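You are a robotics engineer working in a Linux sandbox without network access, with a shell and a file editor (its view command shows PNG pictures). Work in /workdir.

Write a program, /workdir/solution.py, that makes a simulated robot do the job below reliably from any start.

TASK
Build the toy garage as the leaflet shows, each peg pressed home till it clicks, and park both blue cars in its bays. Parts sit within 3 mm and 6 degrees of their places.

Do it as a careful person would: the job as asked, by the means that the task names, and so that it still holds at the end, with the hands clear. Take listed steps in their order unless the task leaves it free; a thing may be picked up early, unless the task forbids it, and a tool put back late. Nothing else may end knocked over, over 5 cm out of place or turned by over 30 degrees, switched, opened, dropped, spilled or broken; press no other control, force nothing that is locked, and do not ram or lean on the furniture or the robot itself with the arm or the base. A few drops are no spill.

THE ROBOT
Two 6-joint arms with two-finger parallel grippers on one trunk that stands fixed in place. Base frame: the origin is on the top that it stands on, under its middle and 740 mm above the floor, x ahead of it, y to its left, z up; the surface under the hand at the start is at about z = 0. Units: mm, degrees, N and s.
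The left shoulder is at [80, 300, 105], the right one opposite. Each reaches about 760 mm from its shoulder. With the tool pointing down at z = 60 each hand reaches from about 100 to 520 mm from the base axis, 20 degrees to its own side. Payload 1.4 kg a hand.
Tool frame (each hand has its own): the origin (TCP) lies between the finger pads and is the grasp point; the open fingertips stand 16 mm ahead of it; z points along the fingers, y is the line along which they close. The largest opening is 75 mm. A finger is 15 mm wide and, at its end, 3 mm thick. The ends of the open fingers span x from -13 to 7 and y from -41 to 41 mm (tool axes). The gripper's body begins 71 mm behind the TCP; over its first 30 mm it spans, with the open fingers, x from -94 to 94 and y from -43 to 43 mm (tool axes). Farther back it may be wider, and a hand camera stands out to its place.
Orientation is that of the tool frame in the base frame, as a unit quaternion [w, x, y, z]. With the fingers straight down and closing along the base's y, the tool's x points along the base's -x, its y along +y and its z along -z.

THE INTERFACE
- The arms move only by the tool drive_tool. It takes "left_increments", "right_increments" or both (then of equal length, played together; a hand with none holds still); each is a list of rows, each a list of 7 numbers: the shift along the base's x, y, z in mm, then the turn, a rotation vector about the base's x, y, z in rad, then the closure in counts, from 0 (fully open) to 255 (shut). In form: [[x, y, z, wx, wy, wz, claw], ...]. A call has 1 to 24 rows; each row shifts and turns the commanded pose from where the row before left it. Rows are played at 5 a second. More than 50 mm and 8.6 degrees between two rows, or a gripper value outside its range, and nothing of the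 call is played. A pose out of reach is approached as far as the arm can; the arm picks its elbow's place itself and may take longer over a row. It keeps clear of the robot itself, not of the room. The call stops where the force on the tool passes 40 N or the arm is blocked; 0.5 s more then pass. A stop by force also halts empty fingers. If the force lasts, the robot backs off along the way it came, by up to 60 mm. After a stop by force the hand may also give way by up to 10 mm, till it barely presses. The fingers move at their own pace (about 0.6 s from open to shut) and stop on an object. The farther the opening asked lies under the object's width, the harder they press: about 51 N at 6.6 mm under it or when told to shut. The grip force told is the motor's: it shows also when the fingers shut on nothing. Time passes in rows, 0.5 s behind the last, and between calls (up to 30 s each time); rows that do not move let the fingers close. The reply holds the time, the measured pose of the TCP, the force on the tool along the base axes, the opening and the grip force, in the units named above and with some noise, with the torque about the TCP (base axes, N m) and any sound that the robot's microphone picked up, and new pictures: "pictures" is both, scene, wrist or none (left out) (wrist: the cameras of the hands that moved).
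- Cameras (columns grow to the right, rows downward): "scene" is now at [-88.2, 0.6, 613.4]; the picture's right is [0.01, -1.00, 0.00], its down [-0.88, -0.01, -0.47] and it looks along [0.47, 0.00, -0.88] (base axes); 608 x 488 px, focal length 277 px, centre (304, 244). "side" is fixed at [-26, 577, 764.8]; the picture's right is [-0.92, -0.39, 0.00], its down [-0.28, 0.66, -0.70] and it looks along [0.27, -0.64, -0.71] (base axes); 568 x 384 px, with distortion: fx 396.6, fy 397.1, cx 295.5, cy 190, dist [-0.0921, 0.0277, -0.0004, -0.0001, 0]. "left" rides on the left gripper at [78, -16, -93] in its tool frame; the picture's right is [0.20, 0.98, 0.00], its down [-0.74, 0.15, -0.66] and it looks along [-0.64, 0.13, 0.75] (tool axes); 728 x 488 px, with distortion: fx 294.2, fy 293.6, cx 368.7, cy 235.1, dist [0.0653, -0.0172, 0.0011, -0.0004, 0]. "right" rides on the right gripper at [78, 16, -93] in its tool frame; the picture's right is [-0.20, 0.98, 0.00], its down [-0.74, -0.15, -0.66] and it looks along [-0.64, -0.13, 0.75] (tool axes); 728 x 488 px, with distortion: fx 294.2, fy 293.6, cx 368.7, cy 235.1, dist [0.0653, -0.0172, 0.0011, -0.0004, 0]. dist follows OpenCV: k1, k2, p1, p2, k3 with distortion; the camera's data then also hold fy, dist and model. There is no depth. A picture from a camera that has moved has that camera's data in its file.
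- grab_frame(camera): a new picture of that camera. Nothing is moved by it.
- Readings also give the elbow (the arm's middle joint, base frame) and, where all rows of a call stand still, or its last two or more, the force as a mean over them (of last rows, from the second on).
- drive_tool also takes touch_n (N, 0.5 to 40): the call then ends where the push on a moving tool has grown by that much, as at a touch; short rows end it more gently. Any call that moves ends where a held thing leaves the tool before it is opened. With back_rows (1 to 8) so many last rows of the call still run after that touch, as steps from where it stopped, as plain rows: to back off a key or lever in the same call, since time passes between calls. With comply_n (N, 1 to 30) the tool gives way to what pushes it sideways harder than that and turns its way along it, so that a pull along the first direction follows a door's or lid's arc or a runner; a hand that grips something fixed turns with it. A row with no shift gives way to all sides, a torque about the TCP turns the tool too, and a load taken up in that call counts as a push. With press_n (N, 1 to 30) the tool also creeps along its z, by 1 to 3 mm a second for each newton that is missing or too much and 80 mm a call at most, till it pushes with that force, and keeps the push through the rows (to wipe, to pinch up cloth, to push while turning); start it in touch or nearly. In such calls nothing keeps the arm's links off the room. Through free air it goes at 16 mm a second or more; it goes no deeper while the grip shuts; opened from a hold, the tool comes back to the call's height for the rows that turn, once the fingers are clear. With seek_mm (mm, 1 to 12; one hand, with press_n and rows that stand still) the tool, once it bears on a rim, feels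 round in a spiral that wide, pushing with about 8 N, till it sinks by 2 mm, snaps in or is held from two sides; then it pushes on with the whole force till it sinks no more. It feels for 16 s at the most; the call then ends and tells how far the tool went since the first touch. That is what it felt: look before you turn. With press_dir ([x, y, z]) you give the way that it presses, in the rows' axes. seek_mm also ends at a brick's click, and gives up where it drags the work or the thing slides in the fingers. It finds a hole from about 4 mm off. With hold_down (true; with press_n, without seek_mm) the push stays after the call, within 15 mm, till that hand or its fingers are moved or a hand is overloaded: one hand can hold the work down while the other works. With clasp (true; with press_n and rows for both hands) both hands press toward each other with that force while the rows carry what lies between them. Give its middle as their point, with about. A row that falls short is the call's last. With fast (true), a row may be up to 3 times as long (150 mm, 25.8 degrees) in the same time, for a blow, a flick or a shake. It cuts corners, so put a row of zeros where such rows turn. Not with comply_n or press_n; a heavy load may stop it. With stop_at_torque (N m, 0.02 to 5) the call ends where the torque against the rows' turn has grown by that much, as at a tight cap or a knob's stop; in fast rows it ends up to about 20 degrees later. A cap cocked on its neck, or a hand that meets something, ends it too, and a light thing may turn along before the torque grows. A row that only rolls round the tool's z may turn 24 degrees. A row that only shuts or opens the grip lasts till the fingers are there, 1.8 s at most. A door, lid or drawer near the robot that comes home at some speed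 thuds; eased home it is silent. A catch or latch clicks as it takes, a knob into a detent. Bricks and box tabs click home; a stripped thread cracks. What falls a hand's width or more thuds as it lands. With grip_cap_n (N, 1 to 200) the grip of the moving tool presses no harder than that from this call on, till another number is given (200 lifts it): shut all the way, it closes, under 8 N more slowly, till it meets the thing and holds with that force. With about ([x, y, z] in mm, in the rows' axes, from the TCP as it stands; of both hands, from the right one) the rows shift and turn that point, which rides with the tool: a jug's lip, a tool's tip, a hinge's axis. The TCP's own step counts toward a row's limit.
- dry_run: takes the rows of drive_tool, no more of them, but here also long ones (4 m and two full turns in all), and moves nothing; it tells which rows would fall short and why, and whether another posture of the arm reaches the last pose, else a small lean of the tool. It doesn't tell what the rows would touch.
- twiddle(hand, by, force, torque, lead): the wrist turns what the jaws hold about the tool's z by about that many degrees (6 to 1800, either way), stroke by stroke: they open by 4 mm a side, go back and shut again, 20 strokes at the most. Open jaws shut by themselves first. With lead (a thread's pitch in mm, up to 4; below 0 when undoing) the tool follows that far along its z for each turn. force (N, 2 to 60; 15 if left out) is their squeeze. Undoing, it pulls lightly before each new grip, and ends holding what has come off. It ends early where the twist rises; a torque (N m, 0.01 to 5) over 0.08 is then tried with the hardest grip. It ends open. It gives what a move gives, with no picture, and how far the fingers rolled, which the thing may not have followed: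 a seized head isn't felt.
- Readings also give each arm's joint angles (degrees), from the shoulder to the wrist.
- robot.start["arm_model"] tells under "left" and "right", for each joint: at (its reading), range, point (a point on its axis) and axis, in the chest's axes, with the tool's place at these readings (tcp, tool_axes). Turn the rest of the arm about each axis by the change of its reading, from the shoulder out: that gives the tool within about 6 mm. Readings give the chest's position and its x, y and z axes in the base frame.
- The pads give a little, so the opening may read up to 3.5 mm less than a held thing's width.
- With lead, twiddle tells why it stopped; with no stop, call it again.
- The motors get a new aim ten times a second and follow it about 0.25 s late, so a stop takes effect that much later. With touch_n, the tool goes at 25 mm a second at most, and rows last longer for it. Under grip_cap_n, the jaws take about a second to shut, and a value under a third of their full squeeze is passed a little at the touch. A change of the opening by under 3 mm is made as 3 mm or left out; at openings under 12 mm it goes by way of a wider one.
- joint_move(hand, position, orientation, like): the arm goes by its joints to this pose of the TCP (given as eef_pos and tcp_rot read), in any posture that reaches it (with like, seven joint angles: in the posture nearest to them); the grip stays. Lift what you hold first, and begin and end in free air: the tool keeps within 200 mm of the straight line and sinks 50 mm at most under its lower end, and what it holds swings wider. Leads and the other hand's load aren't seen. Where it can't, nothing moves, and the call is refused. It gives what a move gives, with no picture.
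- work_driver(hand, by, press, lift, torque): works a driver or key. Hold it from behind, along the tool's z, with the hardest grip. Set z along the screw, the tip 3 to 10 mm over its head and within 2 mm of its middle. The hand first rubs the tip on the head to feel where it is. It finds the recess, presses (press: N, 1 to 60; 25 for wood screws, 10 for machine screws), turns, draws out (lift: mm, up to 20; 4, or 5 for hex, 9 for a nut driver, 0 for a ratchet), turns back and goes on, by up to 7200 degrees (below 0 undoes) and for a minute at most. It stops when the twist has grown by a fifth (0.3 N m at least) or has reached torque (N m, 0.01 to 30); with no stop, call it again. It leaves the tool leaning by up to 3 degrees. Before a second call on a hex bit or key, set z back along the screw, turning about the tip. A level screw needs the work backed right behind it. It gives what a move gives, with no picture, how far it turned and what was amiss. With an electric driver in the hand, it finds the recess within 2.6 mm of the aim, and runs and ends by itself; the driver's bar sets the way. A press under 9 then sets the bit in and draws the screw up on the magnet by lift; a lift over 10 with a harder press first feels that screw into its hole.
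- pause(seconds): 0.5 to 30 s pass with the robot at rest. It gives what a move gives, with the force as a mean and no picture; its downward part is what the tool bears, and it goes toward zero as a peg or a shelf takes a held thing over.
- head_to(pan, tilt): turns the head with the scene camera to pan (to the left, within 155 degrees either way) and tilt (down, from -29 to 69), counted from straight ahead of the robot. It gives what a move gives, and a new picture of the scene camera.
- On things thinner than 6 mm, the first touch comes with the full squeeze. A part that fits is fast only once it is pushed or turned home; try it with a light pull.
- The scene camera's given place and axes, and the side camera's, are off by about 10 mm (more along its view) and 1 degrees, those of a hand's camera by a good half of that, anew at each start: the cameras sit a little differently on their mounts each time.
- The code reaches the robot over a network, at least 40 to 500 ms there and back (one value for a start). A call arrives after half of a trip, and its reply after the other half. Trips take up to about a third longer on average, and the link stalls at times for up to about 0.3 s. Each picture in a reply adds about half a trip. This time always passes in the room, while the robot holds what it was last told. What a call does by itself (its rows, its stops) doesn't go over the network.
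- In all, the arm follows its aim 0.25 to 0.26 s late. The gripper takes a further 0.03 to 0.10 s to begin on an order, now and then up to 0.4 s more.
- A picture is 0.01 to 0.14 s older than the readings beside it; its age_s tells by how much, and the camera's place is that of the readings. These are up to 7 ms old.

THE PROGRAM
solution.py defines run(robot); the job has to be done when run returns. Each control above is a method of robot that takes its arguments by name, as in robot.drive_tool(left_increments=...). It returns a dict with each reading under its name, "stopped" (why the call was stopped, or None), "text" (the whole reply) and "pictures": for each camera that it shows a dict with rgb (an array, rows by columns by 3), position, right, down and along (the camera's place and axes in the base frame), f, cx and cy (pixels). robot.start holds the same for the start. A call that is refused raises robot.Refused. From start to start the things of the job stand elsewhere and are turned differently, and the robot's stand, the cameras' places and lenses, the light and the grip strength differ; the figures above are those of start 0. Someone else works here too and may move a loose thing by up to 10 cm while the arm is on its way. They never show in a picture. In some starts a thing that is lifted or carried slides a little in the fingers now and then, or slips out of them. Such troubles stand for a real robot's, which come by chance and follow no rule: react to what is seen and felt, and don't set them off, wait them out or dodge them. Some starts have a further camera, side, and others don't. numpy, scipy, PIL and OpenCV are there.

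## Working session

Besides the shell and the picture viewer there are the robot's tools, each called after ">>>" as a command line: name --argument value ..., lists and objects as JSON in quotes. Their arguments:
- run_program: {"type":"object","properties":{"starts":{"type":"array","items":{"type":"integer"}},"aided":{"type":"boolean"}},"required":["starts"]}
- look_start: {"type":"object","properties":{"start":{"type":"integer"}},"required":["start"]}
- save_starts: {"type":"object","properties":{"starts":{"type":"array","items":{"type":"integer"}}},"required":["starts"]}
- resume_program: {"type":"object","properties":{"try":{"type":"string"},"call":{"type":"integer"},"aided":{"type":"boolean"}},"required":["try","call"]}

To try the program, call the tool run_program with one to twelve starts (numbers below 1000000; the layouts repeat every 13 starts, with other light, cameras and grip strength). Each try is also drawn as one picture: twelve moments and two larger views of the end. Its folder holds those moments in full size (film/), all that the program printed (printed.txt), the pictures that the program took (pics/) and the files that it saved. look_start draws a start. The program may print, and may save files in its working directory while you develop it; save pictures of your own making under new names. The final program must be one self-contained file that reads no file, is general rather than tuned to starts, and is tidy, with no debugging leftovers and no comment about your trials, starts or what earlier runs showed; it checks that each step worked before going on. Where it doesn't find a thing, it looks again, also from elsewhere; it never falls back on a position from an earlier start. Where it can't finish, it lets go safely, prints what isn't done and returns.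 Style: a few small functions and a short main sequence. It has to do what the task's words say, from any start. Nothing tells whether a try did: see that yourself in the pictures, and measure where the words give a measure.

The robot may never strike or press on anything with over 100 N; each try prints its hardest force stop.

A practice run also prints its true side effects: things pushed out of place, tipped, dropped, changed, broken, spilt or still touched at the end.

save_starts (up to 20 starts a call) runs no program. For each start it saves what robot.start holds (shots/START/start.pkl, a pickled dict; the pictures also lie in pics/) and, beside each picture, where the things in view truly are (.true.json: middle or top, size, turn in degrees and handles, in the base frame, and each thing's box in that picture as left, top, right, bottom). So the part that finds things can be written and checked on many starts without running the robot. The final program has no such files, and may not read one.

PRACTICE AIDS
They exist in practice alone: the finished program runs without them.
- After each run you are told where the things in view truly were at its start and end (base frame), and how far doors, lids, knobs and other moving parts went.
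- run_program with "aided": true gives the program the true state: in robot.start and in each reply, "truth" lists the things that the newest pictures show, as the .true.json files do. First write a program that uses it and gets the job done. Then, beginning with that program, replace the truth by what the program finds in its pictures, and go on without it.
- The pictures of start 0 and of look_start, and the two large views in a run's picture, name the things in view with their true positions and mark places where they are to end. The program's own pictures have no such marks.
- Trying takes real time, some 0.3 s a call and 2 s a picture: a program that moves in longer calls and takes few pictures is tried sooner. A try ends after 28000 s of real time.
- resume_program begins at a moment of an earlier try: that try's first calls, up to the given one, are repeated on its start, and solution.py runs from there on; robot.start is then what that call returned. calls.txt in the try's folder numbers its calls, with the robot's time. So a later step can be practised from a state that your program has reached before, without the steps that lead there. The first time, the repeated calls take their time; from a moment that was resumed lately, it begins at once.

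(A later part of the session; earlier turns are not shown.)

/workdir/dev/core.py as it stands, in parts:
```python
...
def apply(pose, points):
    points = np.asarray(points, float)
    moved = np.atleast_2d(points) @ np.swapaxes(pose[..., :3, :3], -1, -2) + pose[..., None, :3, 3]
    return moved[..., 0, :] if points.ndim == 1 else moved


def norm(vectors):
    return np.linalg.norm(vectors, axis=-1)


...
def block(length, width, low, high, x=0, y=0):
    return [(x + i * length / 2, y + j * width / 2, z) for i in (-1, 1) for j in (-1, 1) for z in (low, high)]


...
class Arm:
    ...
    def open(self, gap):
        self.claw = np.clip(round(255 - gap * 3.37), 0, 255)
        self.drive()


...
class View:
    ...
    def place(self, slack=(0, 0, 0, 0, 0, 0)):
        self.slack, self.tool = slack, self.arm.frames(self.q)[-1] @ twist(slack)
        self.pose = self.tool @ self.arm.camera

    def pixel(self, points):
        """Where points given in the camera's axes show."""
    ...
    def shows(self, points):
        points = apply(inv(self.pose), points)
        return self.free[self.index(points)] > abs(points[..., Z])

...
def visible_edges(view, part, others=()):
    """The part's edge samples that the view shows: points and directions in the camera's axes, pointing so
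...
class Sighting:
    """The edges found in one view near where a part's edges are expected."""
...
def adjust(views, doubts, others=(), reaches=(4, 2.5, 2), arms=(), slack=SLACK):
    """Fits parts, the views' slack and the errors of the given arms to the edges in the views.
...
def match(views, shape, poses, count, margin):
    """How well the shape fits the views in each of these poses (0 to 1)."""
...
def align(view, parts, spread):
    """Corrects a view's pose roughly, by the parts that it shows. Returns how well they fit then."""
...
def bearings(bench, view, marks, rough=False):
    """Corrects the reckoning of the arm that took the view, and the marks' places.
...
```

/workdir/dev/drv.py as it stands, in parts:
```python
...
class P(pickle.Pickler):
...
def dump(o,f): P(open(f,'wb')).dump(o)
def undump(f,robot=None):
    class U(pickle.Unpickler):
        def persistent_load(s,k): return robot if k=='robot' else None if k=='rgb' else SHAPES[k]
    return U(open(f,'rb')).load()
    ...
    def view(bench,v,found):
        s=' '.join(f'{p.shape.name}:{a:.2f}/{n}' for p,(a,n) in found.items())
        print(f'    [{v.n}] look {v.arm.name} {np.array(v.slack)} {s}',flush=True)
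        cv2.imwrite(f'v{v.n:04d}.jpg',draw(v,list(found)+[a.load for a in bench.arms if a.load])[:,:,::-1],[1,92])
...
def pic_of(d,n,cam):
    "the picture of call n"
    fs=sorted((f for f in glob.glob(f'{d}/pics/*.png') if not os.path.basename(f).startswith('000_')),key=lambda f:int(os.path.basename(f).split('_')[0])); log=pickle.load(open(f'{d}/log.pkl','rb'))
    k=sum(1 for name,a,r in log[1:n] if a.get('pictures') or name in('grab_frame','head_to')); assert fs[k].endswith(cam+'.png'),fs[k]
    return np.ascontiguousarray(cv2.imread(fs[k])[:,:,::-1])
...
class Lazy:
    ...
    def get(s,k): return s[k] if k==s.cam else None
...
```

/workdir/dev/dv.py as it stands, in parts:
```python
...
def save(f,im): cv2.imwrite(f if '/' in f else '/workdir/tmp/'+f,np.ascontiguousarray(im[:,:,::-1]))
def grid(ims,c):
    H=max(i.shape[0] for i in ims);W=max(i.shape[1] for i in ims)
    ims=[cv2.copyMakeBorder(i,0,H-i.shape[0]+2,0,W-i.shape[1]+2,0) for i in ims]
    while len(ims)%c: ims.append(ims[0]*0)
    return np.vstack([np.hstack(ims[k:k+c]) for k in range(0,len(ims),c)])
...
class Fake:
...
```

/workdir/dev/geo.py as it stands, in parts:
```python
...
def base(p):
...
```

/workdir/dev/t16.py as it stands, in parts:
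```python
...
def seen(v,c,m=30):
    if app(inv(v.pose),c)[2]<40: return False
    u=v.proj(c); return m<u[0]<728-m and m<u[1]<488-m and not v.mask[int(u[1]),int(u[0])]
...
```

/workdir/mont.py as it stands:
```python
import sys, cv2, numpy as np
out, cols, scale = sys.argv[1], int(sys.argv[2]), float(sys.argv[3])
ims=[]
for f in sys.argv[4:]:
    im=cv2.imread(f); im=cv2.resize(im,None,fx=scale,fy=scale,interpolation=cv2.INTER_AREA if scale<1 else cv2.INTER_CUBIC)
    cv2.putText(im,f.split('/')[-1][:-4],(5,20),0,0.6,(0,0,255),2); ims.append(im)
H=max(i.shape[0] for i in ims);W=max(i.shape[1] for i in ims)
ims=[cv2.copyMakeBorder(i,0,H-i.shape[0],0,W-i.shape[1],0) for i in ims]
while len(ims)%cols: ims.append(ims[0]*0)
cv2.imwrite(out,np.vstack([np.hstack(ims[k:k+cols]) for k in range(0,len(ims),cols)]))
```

```bash
cd /workdir; f=runs/023_start18/out.txt; sed -n '/== checkpoint.*pump/,$p' $f | grep -v "track\|  open\|  line" | cut -c1-150 | sed 's/tray:[0-9./]*//g' | head -78
```

```text
== checkpoint 77 pump cpu 25 clock 171.7
pick pump [ 312.44 -157.18   12.22] right 660 [-0.03  0.25 -0.97]
    [83] look right [ 0.63 -0.44  1.51 -0.3   0.06 -0.06] car:0.87/125 sign:1.00/103 railing:0.96/68 railing:0.97/67 pump:0.98/95 
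    [86] look right [-0.17 -0.64  0.37  0.13 -0.01  0.07] car:0.68/133 sign:1.00/103 railing:0.98/46 railing:0.91/67 pump:1.00/113 
  at grasp [ 0.72  0.11  0.21  0.13  0.21 -0.03] [-0.6 -1.3  0.3]
  gap 44.3 45 [ 0.3 -0.4 -0.2]
    [93] load right 0.85 slid [-1.09  0.18 -0.08 -0.02  0.29  0.26] truth-mine [ 0.44 -0.77 -0.12] tilt 89/88
  direct right [inf inf]
  via 7.624499447438902 9.323080213109147
hand over 423 [ 43.5   -0.81 124.18 -14.63  -1.71  54.09]
    [96] load right 0.72 slid [-1.02  0.17 -0.08 -0.16 -0.25 -0.09] truth-mine [-0.32 -0.27 -2.46] tilt 41/41
    [100] look left [ 1.8  -1.34 -1.92 -0.11 -0.09 -0.07] pump:1.00/21
    [103] look left [-0.27 -0.07 -0.07 -0.05 -0.02  0.15] pump:1.00/10
  at grasp [ 0.46  0.25  0.83 -0.17 -0.4   0.34] [-0.3 -0.5 -0.2]
  gap 25.9 27 [-0.6 -0.4 -0.7]
    [117] load left 0.83 slid [-0.81 -0.02 -1.25  0.23  0.23 -0.14] truth-mine [ 0.1  -0.12 -4.51] tilt 41/41
  direct left [1.1  1.53]
seat left [ 0. -0. -1.] [  -0.03   -0.8    24.74  127.12 -127.43   -0.52]
    [122] look left [-0.51 -2.84  1.72  0.1  -1.1  -0.08] base:0.69/181
    [122] load left 0.86 slid [-0.95  0.08 -1.13  0.21  0.27 -0.15] truth-mine [-3.54  0.24  2.67] tilt 1/1
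  off [-4.29 -1.46 29.83] [-1.44 -0.14  0.63]
    [125] look left [ 0.08  0.25  0.02  0.05 -0.03 -0.02] base:0.69/172
    [125] load left 0.93 slid [-1.07  0.11 -0.93  0.44  0.45  0.09] truth-mine [-2.85 -0.22  2.64] tilt 2/0
  off [ 0.52  0.65 12.86] [-0.   -0.35  0.11]
  aimed [-0.  0.] [ 0.78 -0.52 12.38] [-0.4 -0.2 -1.4]
  pecked [-0.92 -0.43  5.9 ] [-1.9 -0.2  1.3]
  jiggled [-0.18  0.84  5.85] [-1.7  0.   2.1]
    [131] look left [-0.12 -0.11  0.01 -0.14  0.06 -0.04] base:0.66/160
    [131] load left 0.94 slid [-1.13  0.15 -0.81  0.43  0.56 -0.  ] truth-mine [-3.26 -1.04  3.79] tilt 2/1
  off [-0.19  1.01  5.71] [ 0.53  0.59 -1.2 ]
  down [-0.1   0.64  6.33] [ 2.6 -0.7  4.8]
  press 10 [-0.53  0.49  4.63] [-1.4 -0.4 11.1]
  press 17 [-0.93  0.07  3.95] [ 1.1 -0.9 18.8]
  press 22 [-1.46  0.17  3.05] [ 0.7 -0.6 23.5]
  press 27 [-3.13  0.58  1.34] [ 0.9 -0.5 27.8]
  press 31 [-4.12  0.72 -2.15] [ 1.2 -1.4 29.3]
    [142] look left [-0.07  0.17  0.76  0.09  0.13 -0.02] base:0.68/171
    [142] load left 0.92 slid [-1.09  0.15 -0.9   0.4   0.4   0.05] truth-mine [-3.01 -0.28  2.46] tilt 2/1
  off [-0.46  1.65 13.04] [ 0.13 -0.74  0.53]
  aimed [ 0.39 -0.74] [ 1.23 -1.27 12.92] [-0.53 -0.77  0.74]
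  pecked [-0.37 -0.36  5.11] [-2.2 -0.3  1.7]
  jiggled [-1.95  1.63  5.06] [-1.1  0.5  1.9]
    [149] look left [ 0.16 -0.35 -0.48 -0.15 -0.18  0.02] base:0.67/160
    [149] load left 0.93 slid [-1.14  0.18 -0.81  0.41  0.45  0.01] truth-mine [-3.36 -1.42  4.05] tilt 2/1
  off [-2.29  1.66  5.46] [0.54 0.69 0.73]
  down [-1.97  1.46  5.94] [ 1.6 -0.6  3.5]
  press 10 [-2.6   0.99  4.26] [ 0.6 -1.2 12.1]
  press 17 [-2.96  0.7   3.47] [ 0.6  0.7 17.8]
  press 22 [-2.89  0.67  2.97] [ 0.3  0.  22.5]
  press 27 [-4.75  1.25  1.16] [-0.6 -0.6 26.3]
  press 31 [-5.87  1.56 -2.44] [ 0.7 -0.6 29.3]
    [161] look left [-0.02  0.18  0.62  0.02  0.07  0.01] base:0.71/173
    [161] load left 0.93 slid [-1.05  0.14 -0.93  0.38  0.32  0.08] truth-mine [-4.18 -0.65  2.55] tilt 2/0
  off [ 0.28  1.15 13.95] [ 0.03 -0.46 -0.08]
  aimed [ 0.67 -1.45] [ 1.37 -1.41 12.15] [-0.61 -0.37  0.31]
  pecked [-0.09 -1.17  4.75] [-0.4 -0.1 -0.3]
  down [ 0.3  -1.19  5.52] [ 1.6 -0.7  3.3]
  press 10 [-0.57 -2.24  3.86] [ 1.1 -1.4 13.9]
  press 17 [-0.62 -2.34  2.96] [-0.1 -0.6 20. ]
  press 22 [-0.86 -2.37  2.27] [-0.1  0.5 24. ]
  press 27 [-3.07 -1.91 -0.24] [ 0.8  0.7 26.5]
  press 31 [-3.99 -1.61 -3.24] [ 0.8 -0.4 30.4]
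  watcher 216 [ -53.81 -263.86  146.23] 0.575
    [181] look right [ 1.61 -0.35  0.16 -0.18  0.37  0.18] base:0.98/223
    [182] look left [ 0.68 -1.11 -2.31  0.37  0.87  0.05] base:0.62/173
    [182] load left 0.78 slid [-0.71  0.02 -1.34  0.39  0.12 -0.06] truth-mine [-4.86  0.32  0.87] tilt 1/0
  off [ 2.48 -1.99 21.63] [-0.07 -0.4  -0.13]
    [183] look right [ 0.16 -0.12  0.03  0.12 -0.   -0.05] base:0.98/225
    [184] look left [ 0.01  0.05 -0.19 -0.12 -0.01 -0.05] base:0.66/174
    [184] load left 0.75 slid [-0.79  0.07 -1.26  0.37  0.15 -0.09] truth-mine [-4.52  0.2   0.46] tilt 1/1
  off [ 2.91 -2.09 22.04] [-0.06 -0.59 -0.02]
  aimed [ 0. -0.] [ 0.71 -0.32 12.06] [0.93 0.7  1.67]
  pecked [-0.25 -0.03  7.17] [-1.1  0.8  5. ]
  jiggled [1.23 1.03 7.24] [-1.7  0.4  3.8]
    [192] look right [-0.01  0.21 -0.23  0.01 -0.03  0.01] base:1.00/205
    [193] look left [-0.16 -0.02 -0.61 -0.3  -0.29 -0.11] base:0.64/166
    [193] load left 0.70 slid [-0.24 -0.17 -1.92  0.16 -0.04 -0.23] truth-mine [-4.9   0.19  0.9 ] tilt 3/1
  off [1.07 1.36 8.61] [1.18 0.63 2.07]
```

```bash
cd /workdir/runs/023_start18; python ../../mont.py /workdir/tmp/m.png 1 2 v0125.jpg
```

```text
(no output)
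```

View /workdir/tmp/m.png

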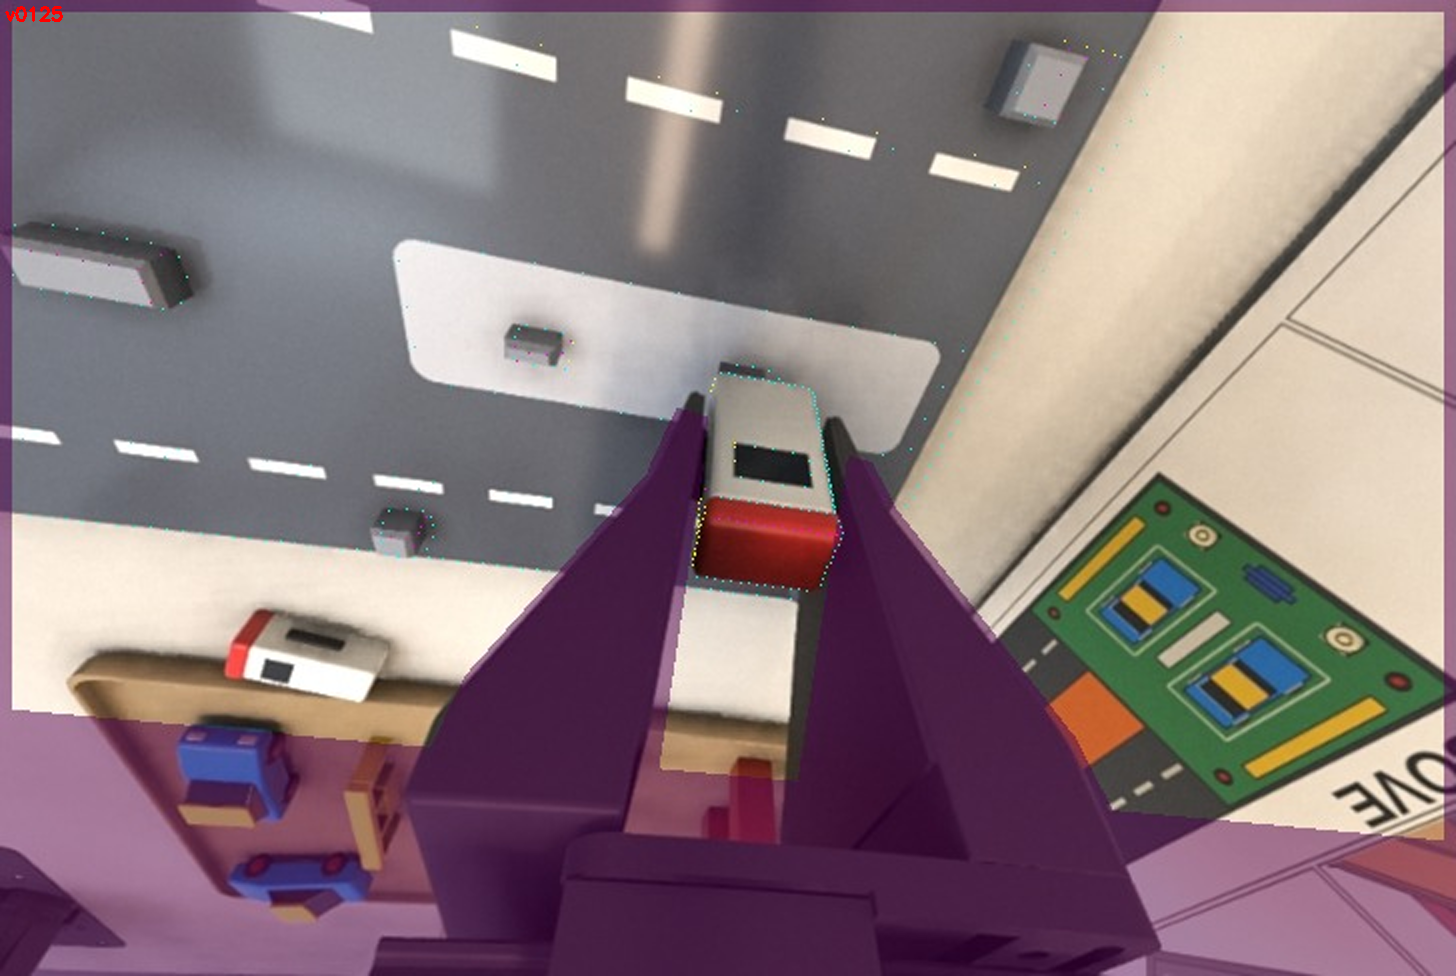

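```bash
cd /workdir; cat > dev/seg.sh <<'E'
#!/bin/bash
# seg.sh RUN kind nth [maxlines] : compact log of the nth checkpoint of that kind
awk -v k="$2" -v n="$3" '/^== checkpoint/{on=0; if($4==k){c++; if(c==n) on=1}} on' /workdir/runs/$1/out.txt | grep -v "track\|  open\|  line\|  press [12]\|aimed\|  direct\|  via" | sed 's/ [a-z]*:[0-9.]*\/[0-9]\b//g; s/  */ /g; s/\[ /[/g; s/tray:[0-9./]*//g' | cut -c1-150 | head -${4:-60}
E
chmod +x dev/seg.sh; dev/seg.sh 023_start19 lamp 2 40; echo; dev/seg.sh 023_start25 lamp 2 42 | tail -34
```

```text
== checkpoint 732 lamp cpu 80 clock 1223.6
pick lamp [341.08 33.93 35.79] left 48 [0. -0. -1.]
 [736] look left [0.27 0.51 -1.21 1.53 0.41 0.8 ] railing:0.99/116 lamp:0.98/99 
 [739] look left [1.17 0.56 0.25 -0.13 0.2 -0.11] railing:0.67/148 lamp:0.92/101 
 at grasp [-0.13 -0.05 -1.04 -0.59 -0.04 -0.38] [-0.3 0.4 0.5]
 gap 13.5 14 [0.4 -0.9 0.8]
 [750] load left 0.83 slid [0.62 0.02 -0.46 -0.17 -0.26 0.06] truth-mine [0.47 0.72 -4.32] tilt 1/1
seat left [-0. -0. -1.] [-0.03 -0.62 23.54 -127. -127.13 -0.1 ]
 [753] look left [1.24 4.1 -1.72 0.38 0.45 0.44] deck:0.80/254 sign:0.56/16
 [753] load left 0.86 slid [0.53 0.06 -0.4 -0.13 -0.28 0.11] truth-mine [3.79 0.99 -2.08] tilt 0/1
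 off [-6.21 4.35 30.33] [-0.58 -0.61 -0.71]
 [756] look left [-0.73 0.69 0.18 0.83 0.17 0.29] deck:0.74/245 sign:0.75/28
 [756] load left 0.88 slid [0.63 0.02 -0.48 -0.16 -0.39 0.02] truth-mine [5.78 1.49 -1.91] tilt 0/1
 off [4.2 2.35 15.16] [-0.81 -0.15 -0.55]
 pecked [0.61 0.32 9.92] [-0.5 -0.6 6.6]
 jiggled [0.39 0.66 10.14] [-1.3 0. 5.5]
 [764] look left [-1.06 0.11 0.05 0.3 0.29 0.3 ] deck:0.67/229 sign:0.63/30
 [764] load left 0.88 slid [0.6 0.05 -0.46 -0.13 -0.39 -0.03] truth-mine [5.87 0.34 -0.7 ] tilt 3/4
 off [1.37 0.6 10.02] [-2.03 3.27 0.66]
 [767] look left [-0.38 0.63 1.18 -0.11 -0.13 -0.13] deck:0.70/231 sign:0.79/29
 [767] load left 0.85 slid [0.69 0.01 -0.54 -0.17 -0.46 0.02] truth-mine [5.41 0.41 -1.22] tilt 3/3
 off [3.65 1.28 15.52] [-1.83 2.6 0.72]
 pecked [-1.2 0.53 9.04] [-1. -1.8 6.6]
 jiggled [-0.99 0.88 9.05] [-0.6 0. 5.8]
 [774] look left [0.55 -0.54 -1.45 -0.04 0.28 0.34] deck:0.68/235 sign:0.57/30
 [774] load left 0.88 slid [0.5 0.06 -0.35 -0.09 -0.3 0.03] truth-mine [5.62 0.32 -1.04] tilt 3/4
 off [-1.5 0.46 10.35] [-1.82 3.02 -0.22]
 [776] look left [-0.78 0.24 1.48 0.06 -0.25 -0.1 ] deck:0.70/237 sign:0.69/29
 [776] load left 0.86 slid [0.51 0.05 -0.37 -0.08 -0.3 0.02] truth-mine [6.02 0.28 -1.26] tilt 2/3
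 off [-0.16 0.86 12.56] [-1.82 2.57 -0.1 ]
 pecked [0.27 -0.12 8.67] [-0.1 -0.9 6.8]
 jiggled [0.2 0.25 8.95] [-0.1 0.2 6.4]
 [782] look left [0.24 -0.17 -1.69 -0.1 0.25 0.07] deck:0.67/222 sign:0.69/29
 [782] load left 0.90 slid [0.53 0.05 -0.39 -0.09 -0.31 -0. ] truth-mine [5.72 -0.32 -1.28] tilt 5/6
 off [-0.02 0.22 10.69] [-2.3 5.03 0.88]
 watcher 113 [-160.91 -198.81 107.15] 0.525
 [789] look right [0.69 -0.76 1.27 0.6 0.08 0.26] deck:0.84/286 sign:0.93/113 lamp:0.91/119
 [790] look left [-1.19 1.95 1.29 0.48 0.24 0.27] deck:0.64/208 sign:0.83/18
 [790] load left 0.76 slid [-4. 0.93 3.46 -0.71 1.4 0.41] truth-mine [8.36 -5.31 2.99] tilt 4/7
 off [6.23 2.7 18.5 ] [-1.93 6.59 0.12]

 [771] look right [3.79 -6.31 0.39 -1.65 -0.35 -0.87] deck:0.62/206 sign:0.31/16 lamp:0.17/29
 [771] load right 0.88 slid [0.5 0.29 -2.18 0.83 -0.07 0.03] truth-mine [-5.6 1.07 0.47] tilt 1/1
 off [-5.71 -1.55 28.79] [0.52 -1.19 0.91]
 [773] look right [-0.81 -0.63 1.08 0.71 0.14 0.27] deck:0.66/193 sign:1.00/29
 [773] load right 0.92 slid [0.57 0.33 -2.26 0.76 -0.16 0.04] truth-mine [-4.91 1.14 1.65] tilt 2/1
 off [-2.4 -2.72 10.61] [-0.43 0.93 -0.54]
 pecked [-0.19 -0.6 6.86] [-1.8 0.2 3.9]
 jiggled [-1.6 1.27 6.98] [0.2 0.4 4.8]
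 [781] look right [0.57 1.49 -1.72 -0.34 -0.1 -0.13] deck:0.68/169 sign:0.89/18
 [781] load right 0.90 slid [0.62 0.2 -2.26 0.63 -0.07 -0.04] truth-mine [-3.62 1.05 0.57] tilt 3/2
 off [-0.6 2.51 8.7 ] [0.69 1.56 -0.64]
 [783] look right [-0.6 0.71 0.97 -0.07 -0.25 -0.01] deck:0.70/170 sign:0.89/27
 [783] load right 0.92 slid [0.6 0.22 -2.31 0.61 -0.19 -0.1 ] truth-mine [-3.74 0.56 0.43] tilt 4/2
 off [-1.52 1.87 9.83] [0.44 1.69 -0.6 ]
 pecked [-0.37 0.29 7.77] [0. -0.2 3.6]
 jiggled [-0.57 0.55 7.67] [-2.2 -0.7 2.2]
 [792] look right [0.32 -0.31 -1.4 -0.12 0.19 0.04] deck:0.76/167 sign:0.85/20
 [792] load right 0.91 slid [0.58 0.2 -2.27 0.42 -0.13 -0.13] truth-mine [-2.79 0.98 0.23] tilt 4/2
 off [-0.97 0.74 9.04] [0.49 1.78 -0.53]
 [794] look right [0.13 0.54 0.03 -0.26 -0.09 -0.04] deck:0.77/168 sign:0.92/25
 [794] load right 0.91 slid [0.6 0.21 -2.31 0.42 -0.19 -0.1 ] truth-mine [-2.89 1.06 -0.88] tilt 4/2
 off [-1.04 0.77 13.14] [0.52 1.68 -0.61]
 pecked [0.01 0.03 9.1 ] [-0.8 -0.7 3.6]
 jiggled [-0.11 -0.14 9.13] [-1.4 -0.7 2.2]
 [800] look right [-0.06 -0.62 -0.43 0.14 0.12 -0.01] deck:0.79/164 sign:0.85/26
 [800] load right 0.91 slid [0.62 0.2 -2.31 0.28 -0.18 -0.18] truth-mine [-2.97 1.2 -1.29] tilt 4/2
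 off [-0.61 -0.25 9.57] [0.33 2.4 -1.04]
 watcher 299 [-153.86 143.28 118.23] 0.95
 [809] look left [-1.53 -1. -1.47 -0.17 -0.69 0.39] deck:0.81/274 sign:0.03/31
 [810] look right [0.87 -4.97 -0.32 -1.9 -0.66 -0.76] deck:0.71/189 sign:0.31/32 lamp:0.33/12
 [810] load right 0.66 slid [-0.15 -0.03 -1.46 0.14 0.49 -0.21] truth-mine [-9.15 1.58 -1.8 ] tilt 3/2
 off [-3.22 -2.04 18.07] [1.98 -0.89 -0.29]
 [811] look left [0.03 -0.01 0.04 0.02 -0. 0.04] deck:0.83/273
 [812] look right [-0.44 1.02 0.99 0.68 0.1 0.19] deck:0.74/186 sign:0.43/30 lamp:0.91/11
```

```bash
cd /workdir/dev; cat >> drv.py <<'E'
def state(d,n,n0=0):
    "bench, arm, view at the look of call n"
    d=d if '/' in d else '/workdir/runs/'+d
    bench,name,_,_=undump(f'{d}/s{n:04d}.pkl',Fake(None)); arm=bench.arms[name=='right']; arm.picture['rgb']=pic_of(d,n-n0,name)
    return bench,arm,bench.view(arm,arm.picture)
def big(v,parts,k=2,rows=340):
    im=cv2.resize(v.rgb,None,fx=k,fy=k,interpolation=cv2.INTER_CUBIC)
    for p in parts:
        pts,al,col,out=visible_edges(v,p,parts)
        for u,o in zip(v.pixel(pts),out): cv2.circle(im,tuple(np.round((u+.5)*k-.5).astype(int)),2,(0,255,255) if o==1 else (255,0,255) if o>.2 else (255,255,0),-1)
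    return im[:rows*k]
E
cat > ../tmp/k.py <<'E'
import sys; sys.path.insert(0,'/workdir/dev')
from drv import *
ims=[]
for d,n in (('023_start19',756),('023_start25',773)):
    bench,arm,v=state(d,n); marks=[p for p in bench.parts if p.carrier is bench.base and p.place[2,3]>80]
    print(bearings(bench,v,marks)); ims.append(big(v,marks+[arm.load]))
save('m.png',grid(ims,1))
E
python ../tmp/k.py
```

```text
{<core.Part object at 0x7f5b7dd69bd0>: (np.float64(0.7387755102040816), np.int64(245)), <core.Part object at 0x7f5b7de42e50>: (np.float64(0.75), np.int64(28))}
{<core.Part object at 0x7f5b69c5f610>: (np.float64(0.6580310880829016), np.int64(193)), <core.Part object at 0x7f5b7ddb4e50>: (np.float64(1.0), np.int64(29)), <core.Part object at 0x7f5b69f4d2b0>: (np.float64(0.0), np.int64(0))}
```

View /workdir/tmp/m.png

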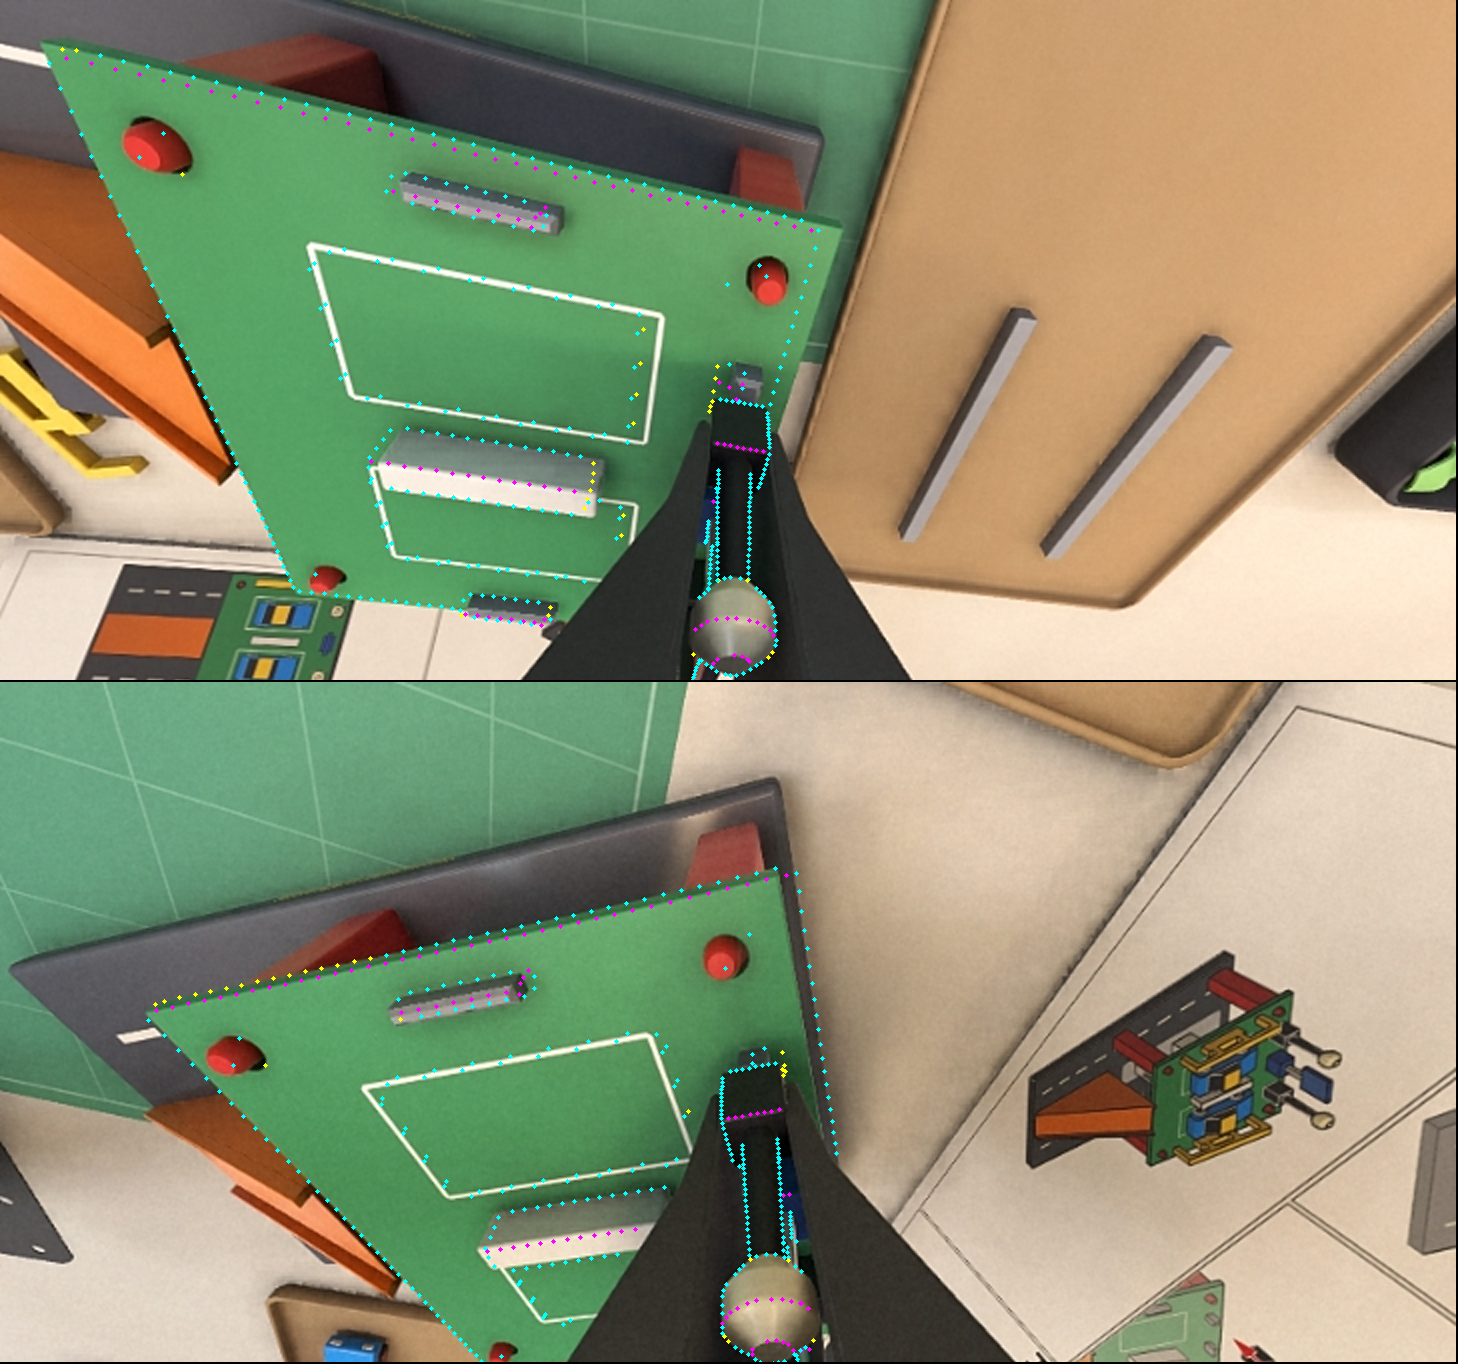

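```bash
cd /workdir/dev; cat > w1.py <<'E'
# collect the seating looks of a run: (dir, call, rough, level, picture file)
from drv import *
out=[]
for d in sorted(glob.glob(f'/workdir/runs/{sys.argv[1]}_start*')):
    fs=sorted((f for f in glob.glob(f'{d}/pics/*.png') if not os.path.basename(f).startswith('000_')),key=lambda f:int(os.path.basename(f).split('_')[0])); log=pickle.load(open(f'{d}/log.pkl','rb'))
    calls=[n for n,(name,a,r) in enumerate(log) if n and (a.get('pictures') or name in('grab_frame','head_to'))]; pic=dict(zip(calls,fs))
    kind=None; phase=None
    for l in open(d+'/out.txt'):
        if l.startswith('== check'): kind=l.split()[3]; phase=None
        elif l.startswith(('pick','hand over')): phase=l.split()[0]; first=2
        elif l.startswith('seat '): phase='seat'; holder=l.split()[1]; seen=set()
        elif (m:=re.match(r'    \[(\d+)\] look (\w+)',l)) and phase:
            n=int(m[1]); rough=(m[2] not in seen) if phase=='seat' else first==2
            if phase=='seat': seen.add(m[2])
            else: first-=1
            out.append(dict(d=d,n=n,kind=kind,phase=phase,arm=m[2],rough=rough,own=phase=='seat' and m[2]==holder,pic=pic[n],line=l.strip()))
pickle.dump(out,open(f'/workdir/tmp/looks{sys.argv[1]}.pkl','wb'))
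import collections; print(collections.Counter((o['phase'],o['rough'],o['own']) for o in out))
E
python w1.py 023
cat > w2.py <<'E'
from drv import *
core.dbg=lambda *a:None
def load(o):
    bench,name,_,_=undump(f"{o['d']}/s{o['n']:04d}.pkl",Fake(None)); arm=bench.arms[name=='right']; arm.picture['rgb']=np.ascontiguousarray(cv2.imread(o['pic'])[:,:,::-1])
    v=bench.view(arm,arm.picture); top=o['kind'] in('sign','lamp','car','railing')
    marks=[p for p in bench.parts if bench.base in (p,p.carrier) and (p.place[2,3]>80)==top]
    return bench,arm,v,[p for p in marks if v.shows(apply(p.pose,p.shape.points[:60])).mean()>0.1]
def fit(bench,v,shown,reaches):
    doubts={p:FIXED if p.carrier else SLIDING for p in shown}
    found=adjust([v],doubts,bench.parts,reaches,slack=ASTRAY)
    c=sum(Sighting(v,p,bench.parts,2).closeness for p in shown)
    return c[0]/max(c[1],1),c[0]-0.45*c[1],v.slack,[p.place for p in shown],inv(v.pose)@bench.base.pose
if __name__=='__main__':
    L=[o for o in pickle.load(open('/workdir/tmp/looks023.pkl','rb')) if o['phase']=='seat' and o['rough']][int(sys.argv[1])::2]; R=[]
    for o in L:
        bench,arm,v,shown=load(o)
        if not shown: continue
        places=[p.place for p in shown]; res={}
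        def reset(sl=(0,)*6,pl=places):
            for p,q in zip(shown,pl): p.place=q
            v.place(sl)
        for nm,spread in (('0',None),('4',[4,4,4,1,1,1]),('9',[9,9,9,1.5,1.5,1.5])):
            reset(); t=time.time()
            if spread: align(v,shown,spread)
            ta=time.time()-t; s0=v.slack
            for rn,reaches in (('a',(6,4,2.5,2)),('b',(20,14,9,6,4,2.5,2))):
                reset(s0); t=time.time(); r=res[nm+rn]=(*fit(bench,v,shown,reaches),ta+time.time()-t)
                reset(r[2],r[3]); t=time.time(); res[nm+rn+'+']=(*fit(bench,v,shown,(16,12,8,5,3,2)),r[5]+time.time()-t)
        R.append((o,res))
    pickle.dump(R,open(f'/workdir/tmp/w2_{sys.argv[1]}.pkl','wb'))
E
time (python w2.py 0 & python w2.py 1; wait)
cat > w3.py <<'E'
from drv import *
R=sum((pickle.load(open(f'/workdir/tmp/w2_{k}.pkl','rb')) for k in (0,1)),[])
def err(o,a,b):
    pts=np.array(block(120,140,90,90,-61) if o['kind'] in('sign','lamp','car','railing') else block(120,140,14,14,-61))
    return norm(apply(inv(a)@b,pts)-pts).mean()
print(len(R))
for k in R[0][1]:
    bad=[max(r.values(),key=lambda x:x[0])[0]-r[k][0]>0.04 for o,r in R]; print(k,sum(bad),round(np.mean([r[k][5] for o,r in R]),2))
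for o,r in R:
    b=max(r.values(),key=lambda x:x[0])
    if b[0]<0.7 or b[0]-r['4a'][0]>0.04: print(o['d'][-2:],o['n'],o['kind'],'own' if o['own'] else 'w',' '.join(f'{x[0]:.2f}'[2:] for x in r.values()),np.array(b[2]).round(1))
E
python w3.py
```

```text
Counter({('seat', False, True): 372, ('seat', False, False): 264, ('pick', True, False): 148, ('pick', False, False): 148, ('seat', True, True): 138, ('hand', True, False): 106, ('hand', False, False): 101, ('seat', True, False): 51})
189
0a 23 0.05
0a+ 6 0.12
0b 5 0.09
0b+ 4 0.16
4a 19 0.15
4a+ 10 0.22
4b 9 0.18
4b+ 8 0.26
9a 32 0.15
9a+ 14 0.22
9b 11 0.19
9b+ 12 0.26
14 210 pillar own 96 97 97 97 87 91 91 91 87 91 91 91 [ 1.1  0.8 -0.9 -0.  -1.   0.1]
15 648 ramp own 93 93 93 93 46 93 93 93 56 93 93 93 [-0.3  0.8 -0.1 -0.1 -0.1  0.1]
15 681 ramp own 86 90 90 90 58 90 91 90 61 78 90 90 [ 1.1 -0.3 -0.2 -0.6 -0.1  0.1]
17 370 pillar own 79 80 79 80 63 62 62 60 63 63 63 61 [ 1.1  0.4  1.2 -0.3  0.5  0.2]
18 266 pump own 92 92 92 92 78 92 92 92 73 92 92 92 [ 0.1  0.5 -0.6  0.5  0.1  0. ]
18 351 pump own 91 92 91 92 76 92 91 91 76 91 92 92 [-0.2  1.1 -0.7  0.5  0.2  0. ]
19 753 lamp own 80 80 81 80 73 81 81 81 73 80 80 81 [-1.   0.1  0.5 -0.4  0.1  0.1]
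21 288 pillar w 65 59 52 60 47 52 51 52 53 47 49 52 [-0.4 -0.3  0.6  0.1 -0.1 -0.1]
21 580 ramp w 91 91 91 91 42 91 91 91 42 91 91 91 [-0.7  1.1  1.2 -0.2 -0.2  0. ]
22 422 ramp own 90 90 90 90 57 63 90 90 29 48 49 49 [ 0.5 -0.2 -0.  -0.3 -0.4 -0. ]
24 165 pump w 93 93 93 93 56 55 55 55 55 56 55 55 [ 0.9 -0.6 -0.8 -0.2  0.3  0.2]
25 411 deck w 92 92 92 92 75 76 65 70 74 76 69 69 [-0.4  0.3  0.   0.3  0.3 -0.1]
25 894 lamp own 74 64 64 59 70 74 74 59 70 74 74 74 [-0.2 -0.1  1.7  0.2 -0.3  0.1]
18 122 pump own 91 91 91 91 68 91 91 91 68 91 91 91 [-0.   0.9 -1.7  0.4  0.2  0.1]
18 457 pump own 84 84 84 84 79 84 84 84 84 84 84 84 [-1.3  0.6 -1.8 -0.2 -0.2 -0.1]
19 910 lamp own 80 80 80 80 68 69 68 80 69 80 80 80 [-1.3 -3.4  2.3 -0.7 -0.9 -0.4]
21 255 pillar own 92 92 92 92 87 85 87 87 87 85 87 87 [ 1.5 -1.  -1.6 -0.2 -0.8  0.2]
22 191 pillar own 84 84 85 84 67 84 84 84 68 84 85 84 [-0.8  0.8  0.3 -0.3 -0.2  0. ]
25 771 lamp own 63 83 83 83 68 56 83 83 63 58 83 84 [ 3.1 -1.9  0.6 -0.2  0.3 -0.2]
real	1m43.253s
user	3m23.725s
sys	0m0.287s
```

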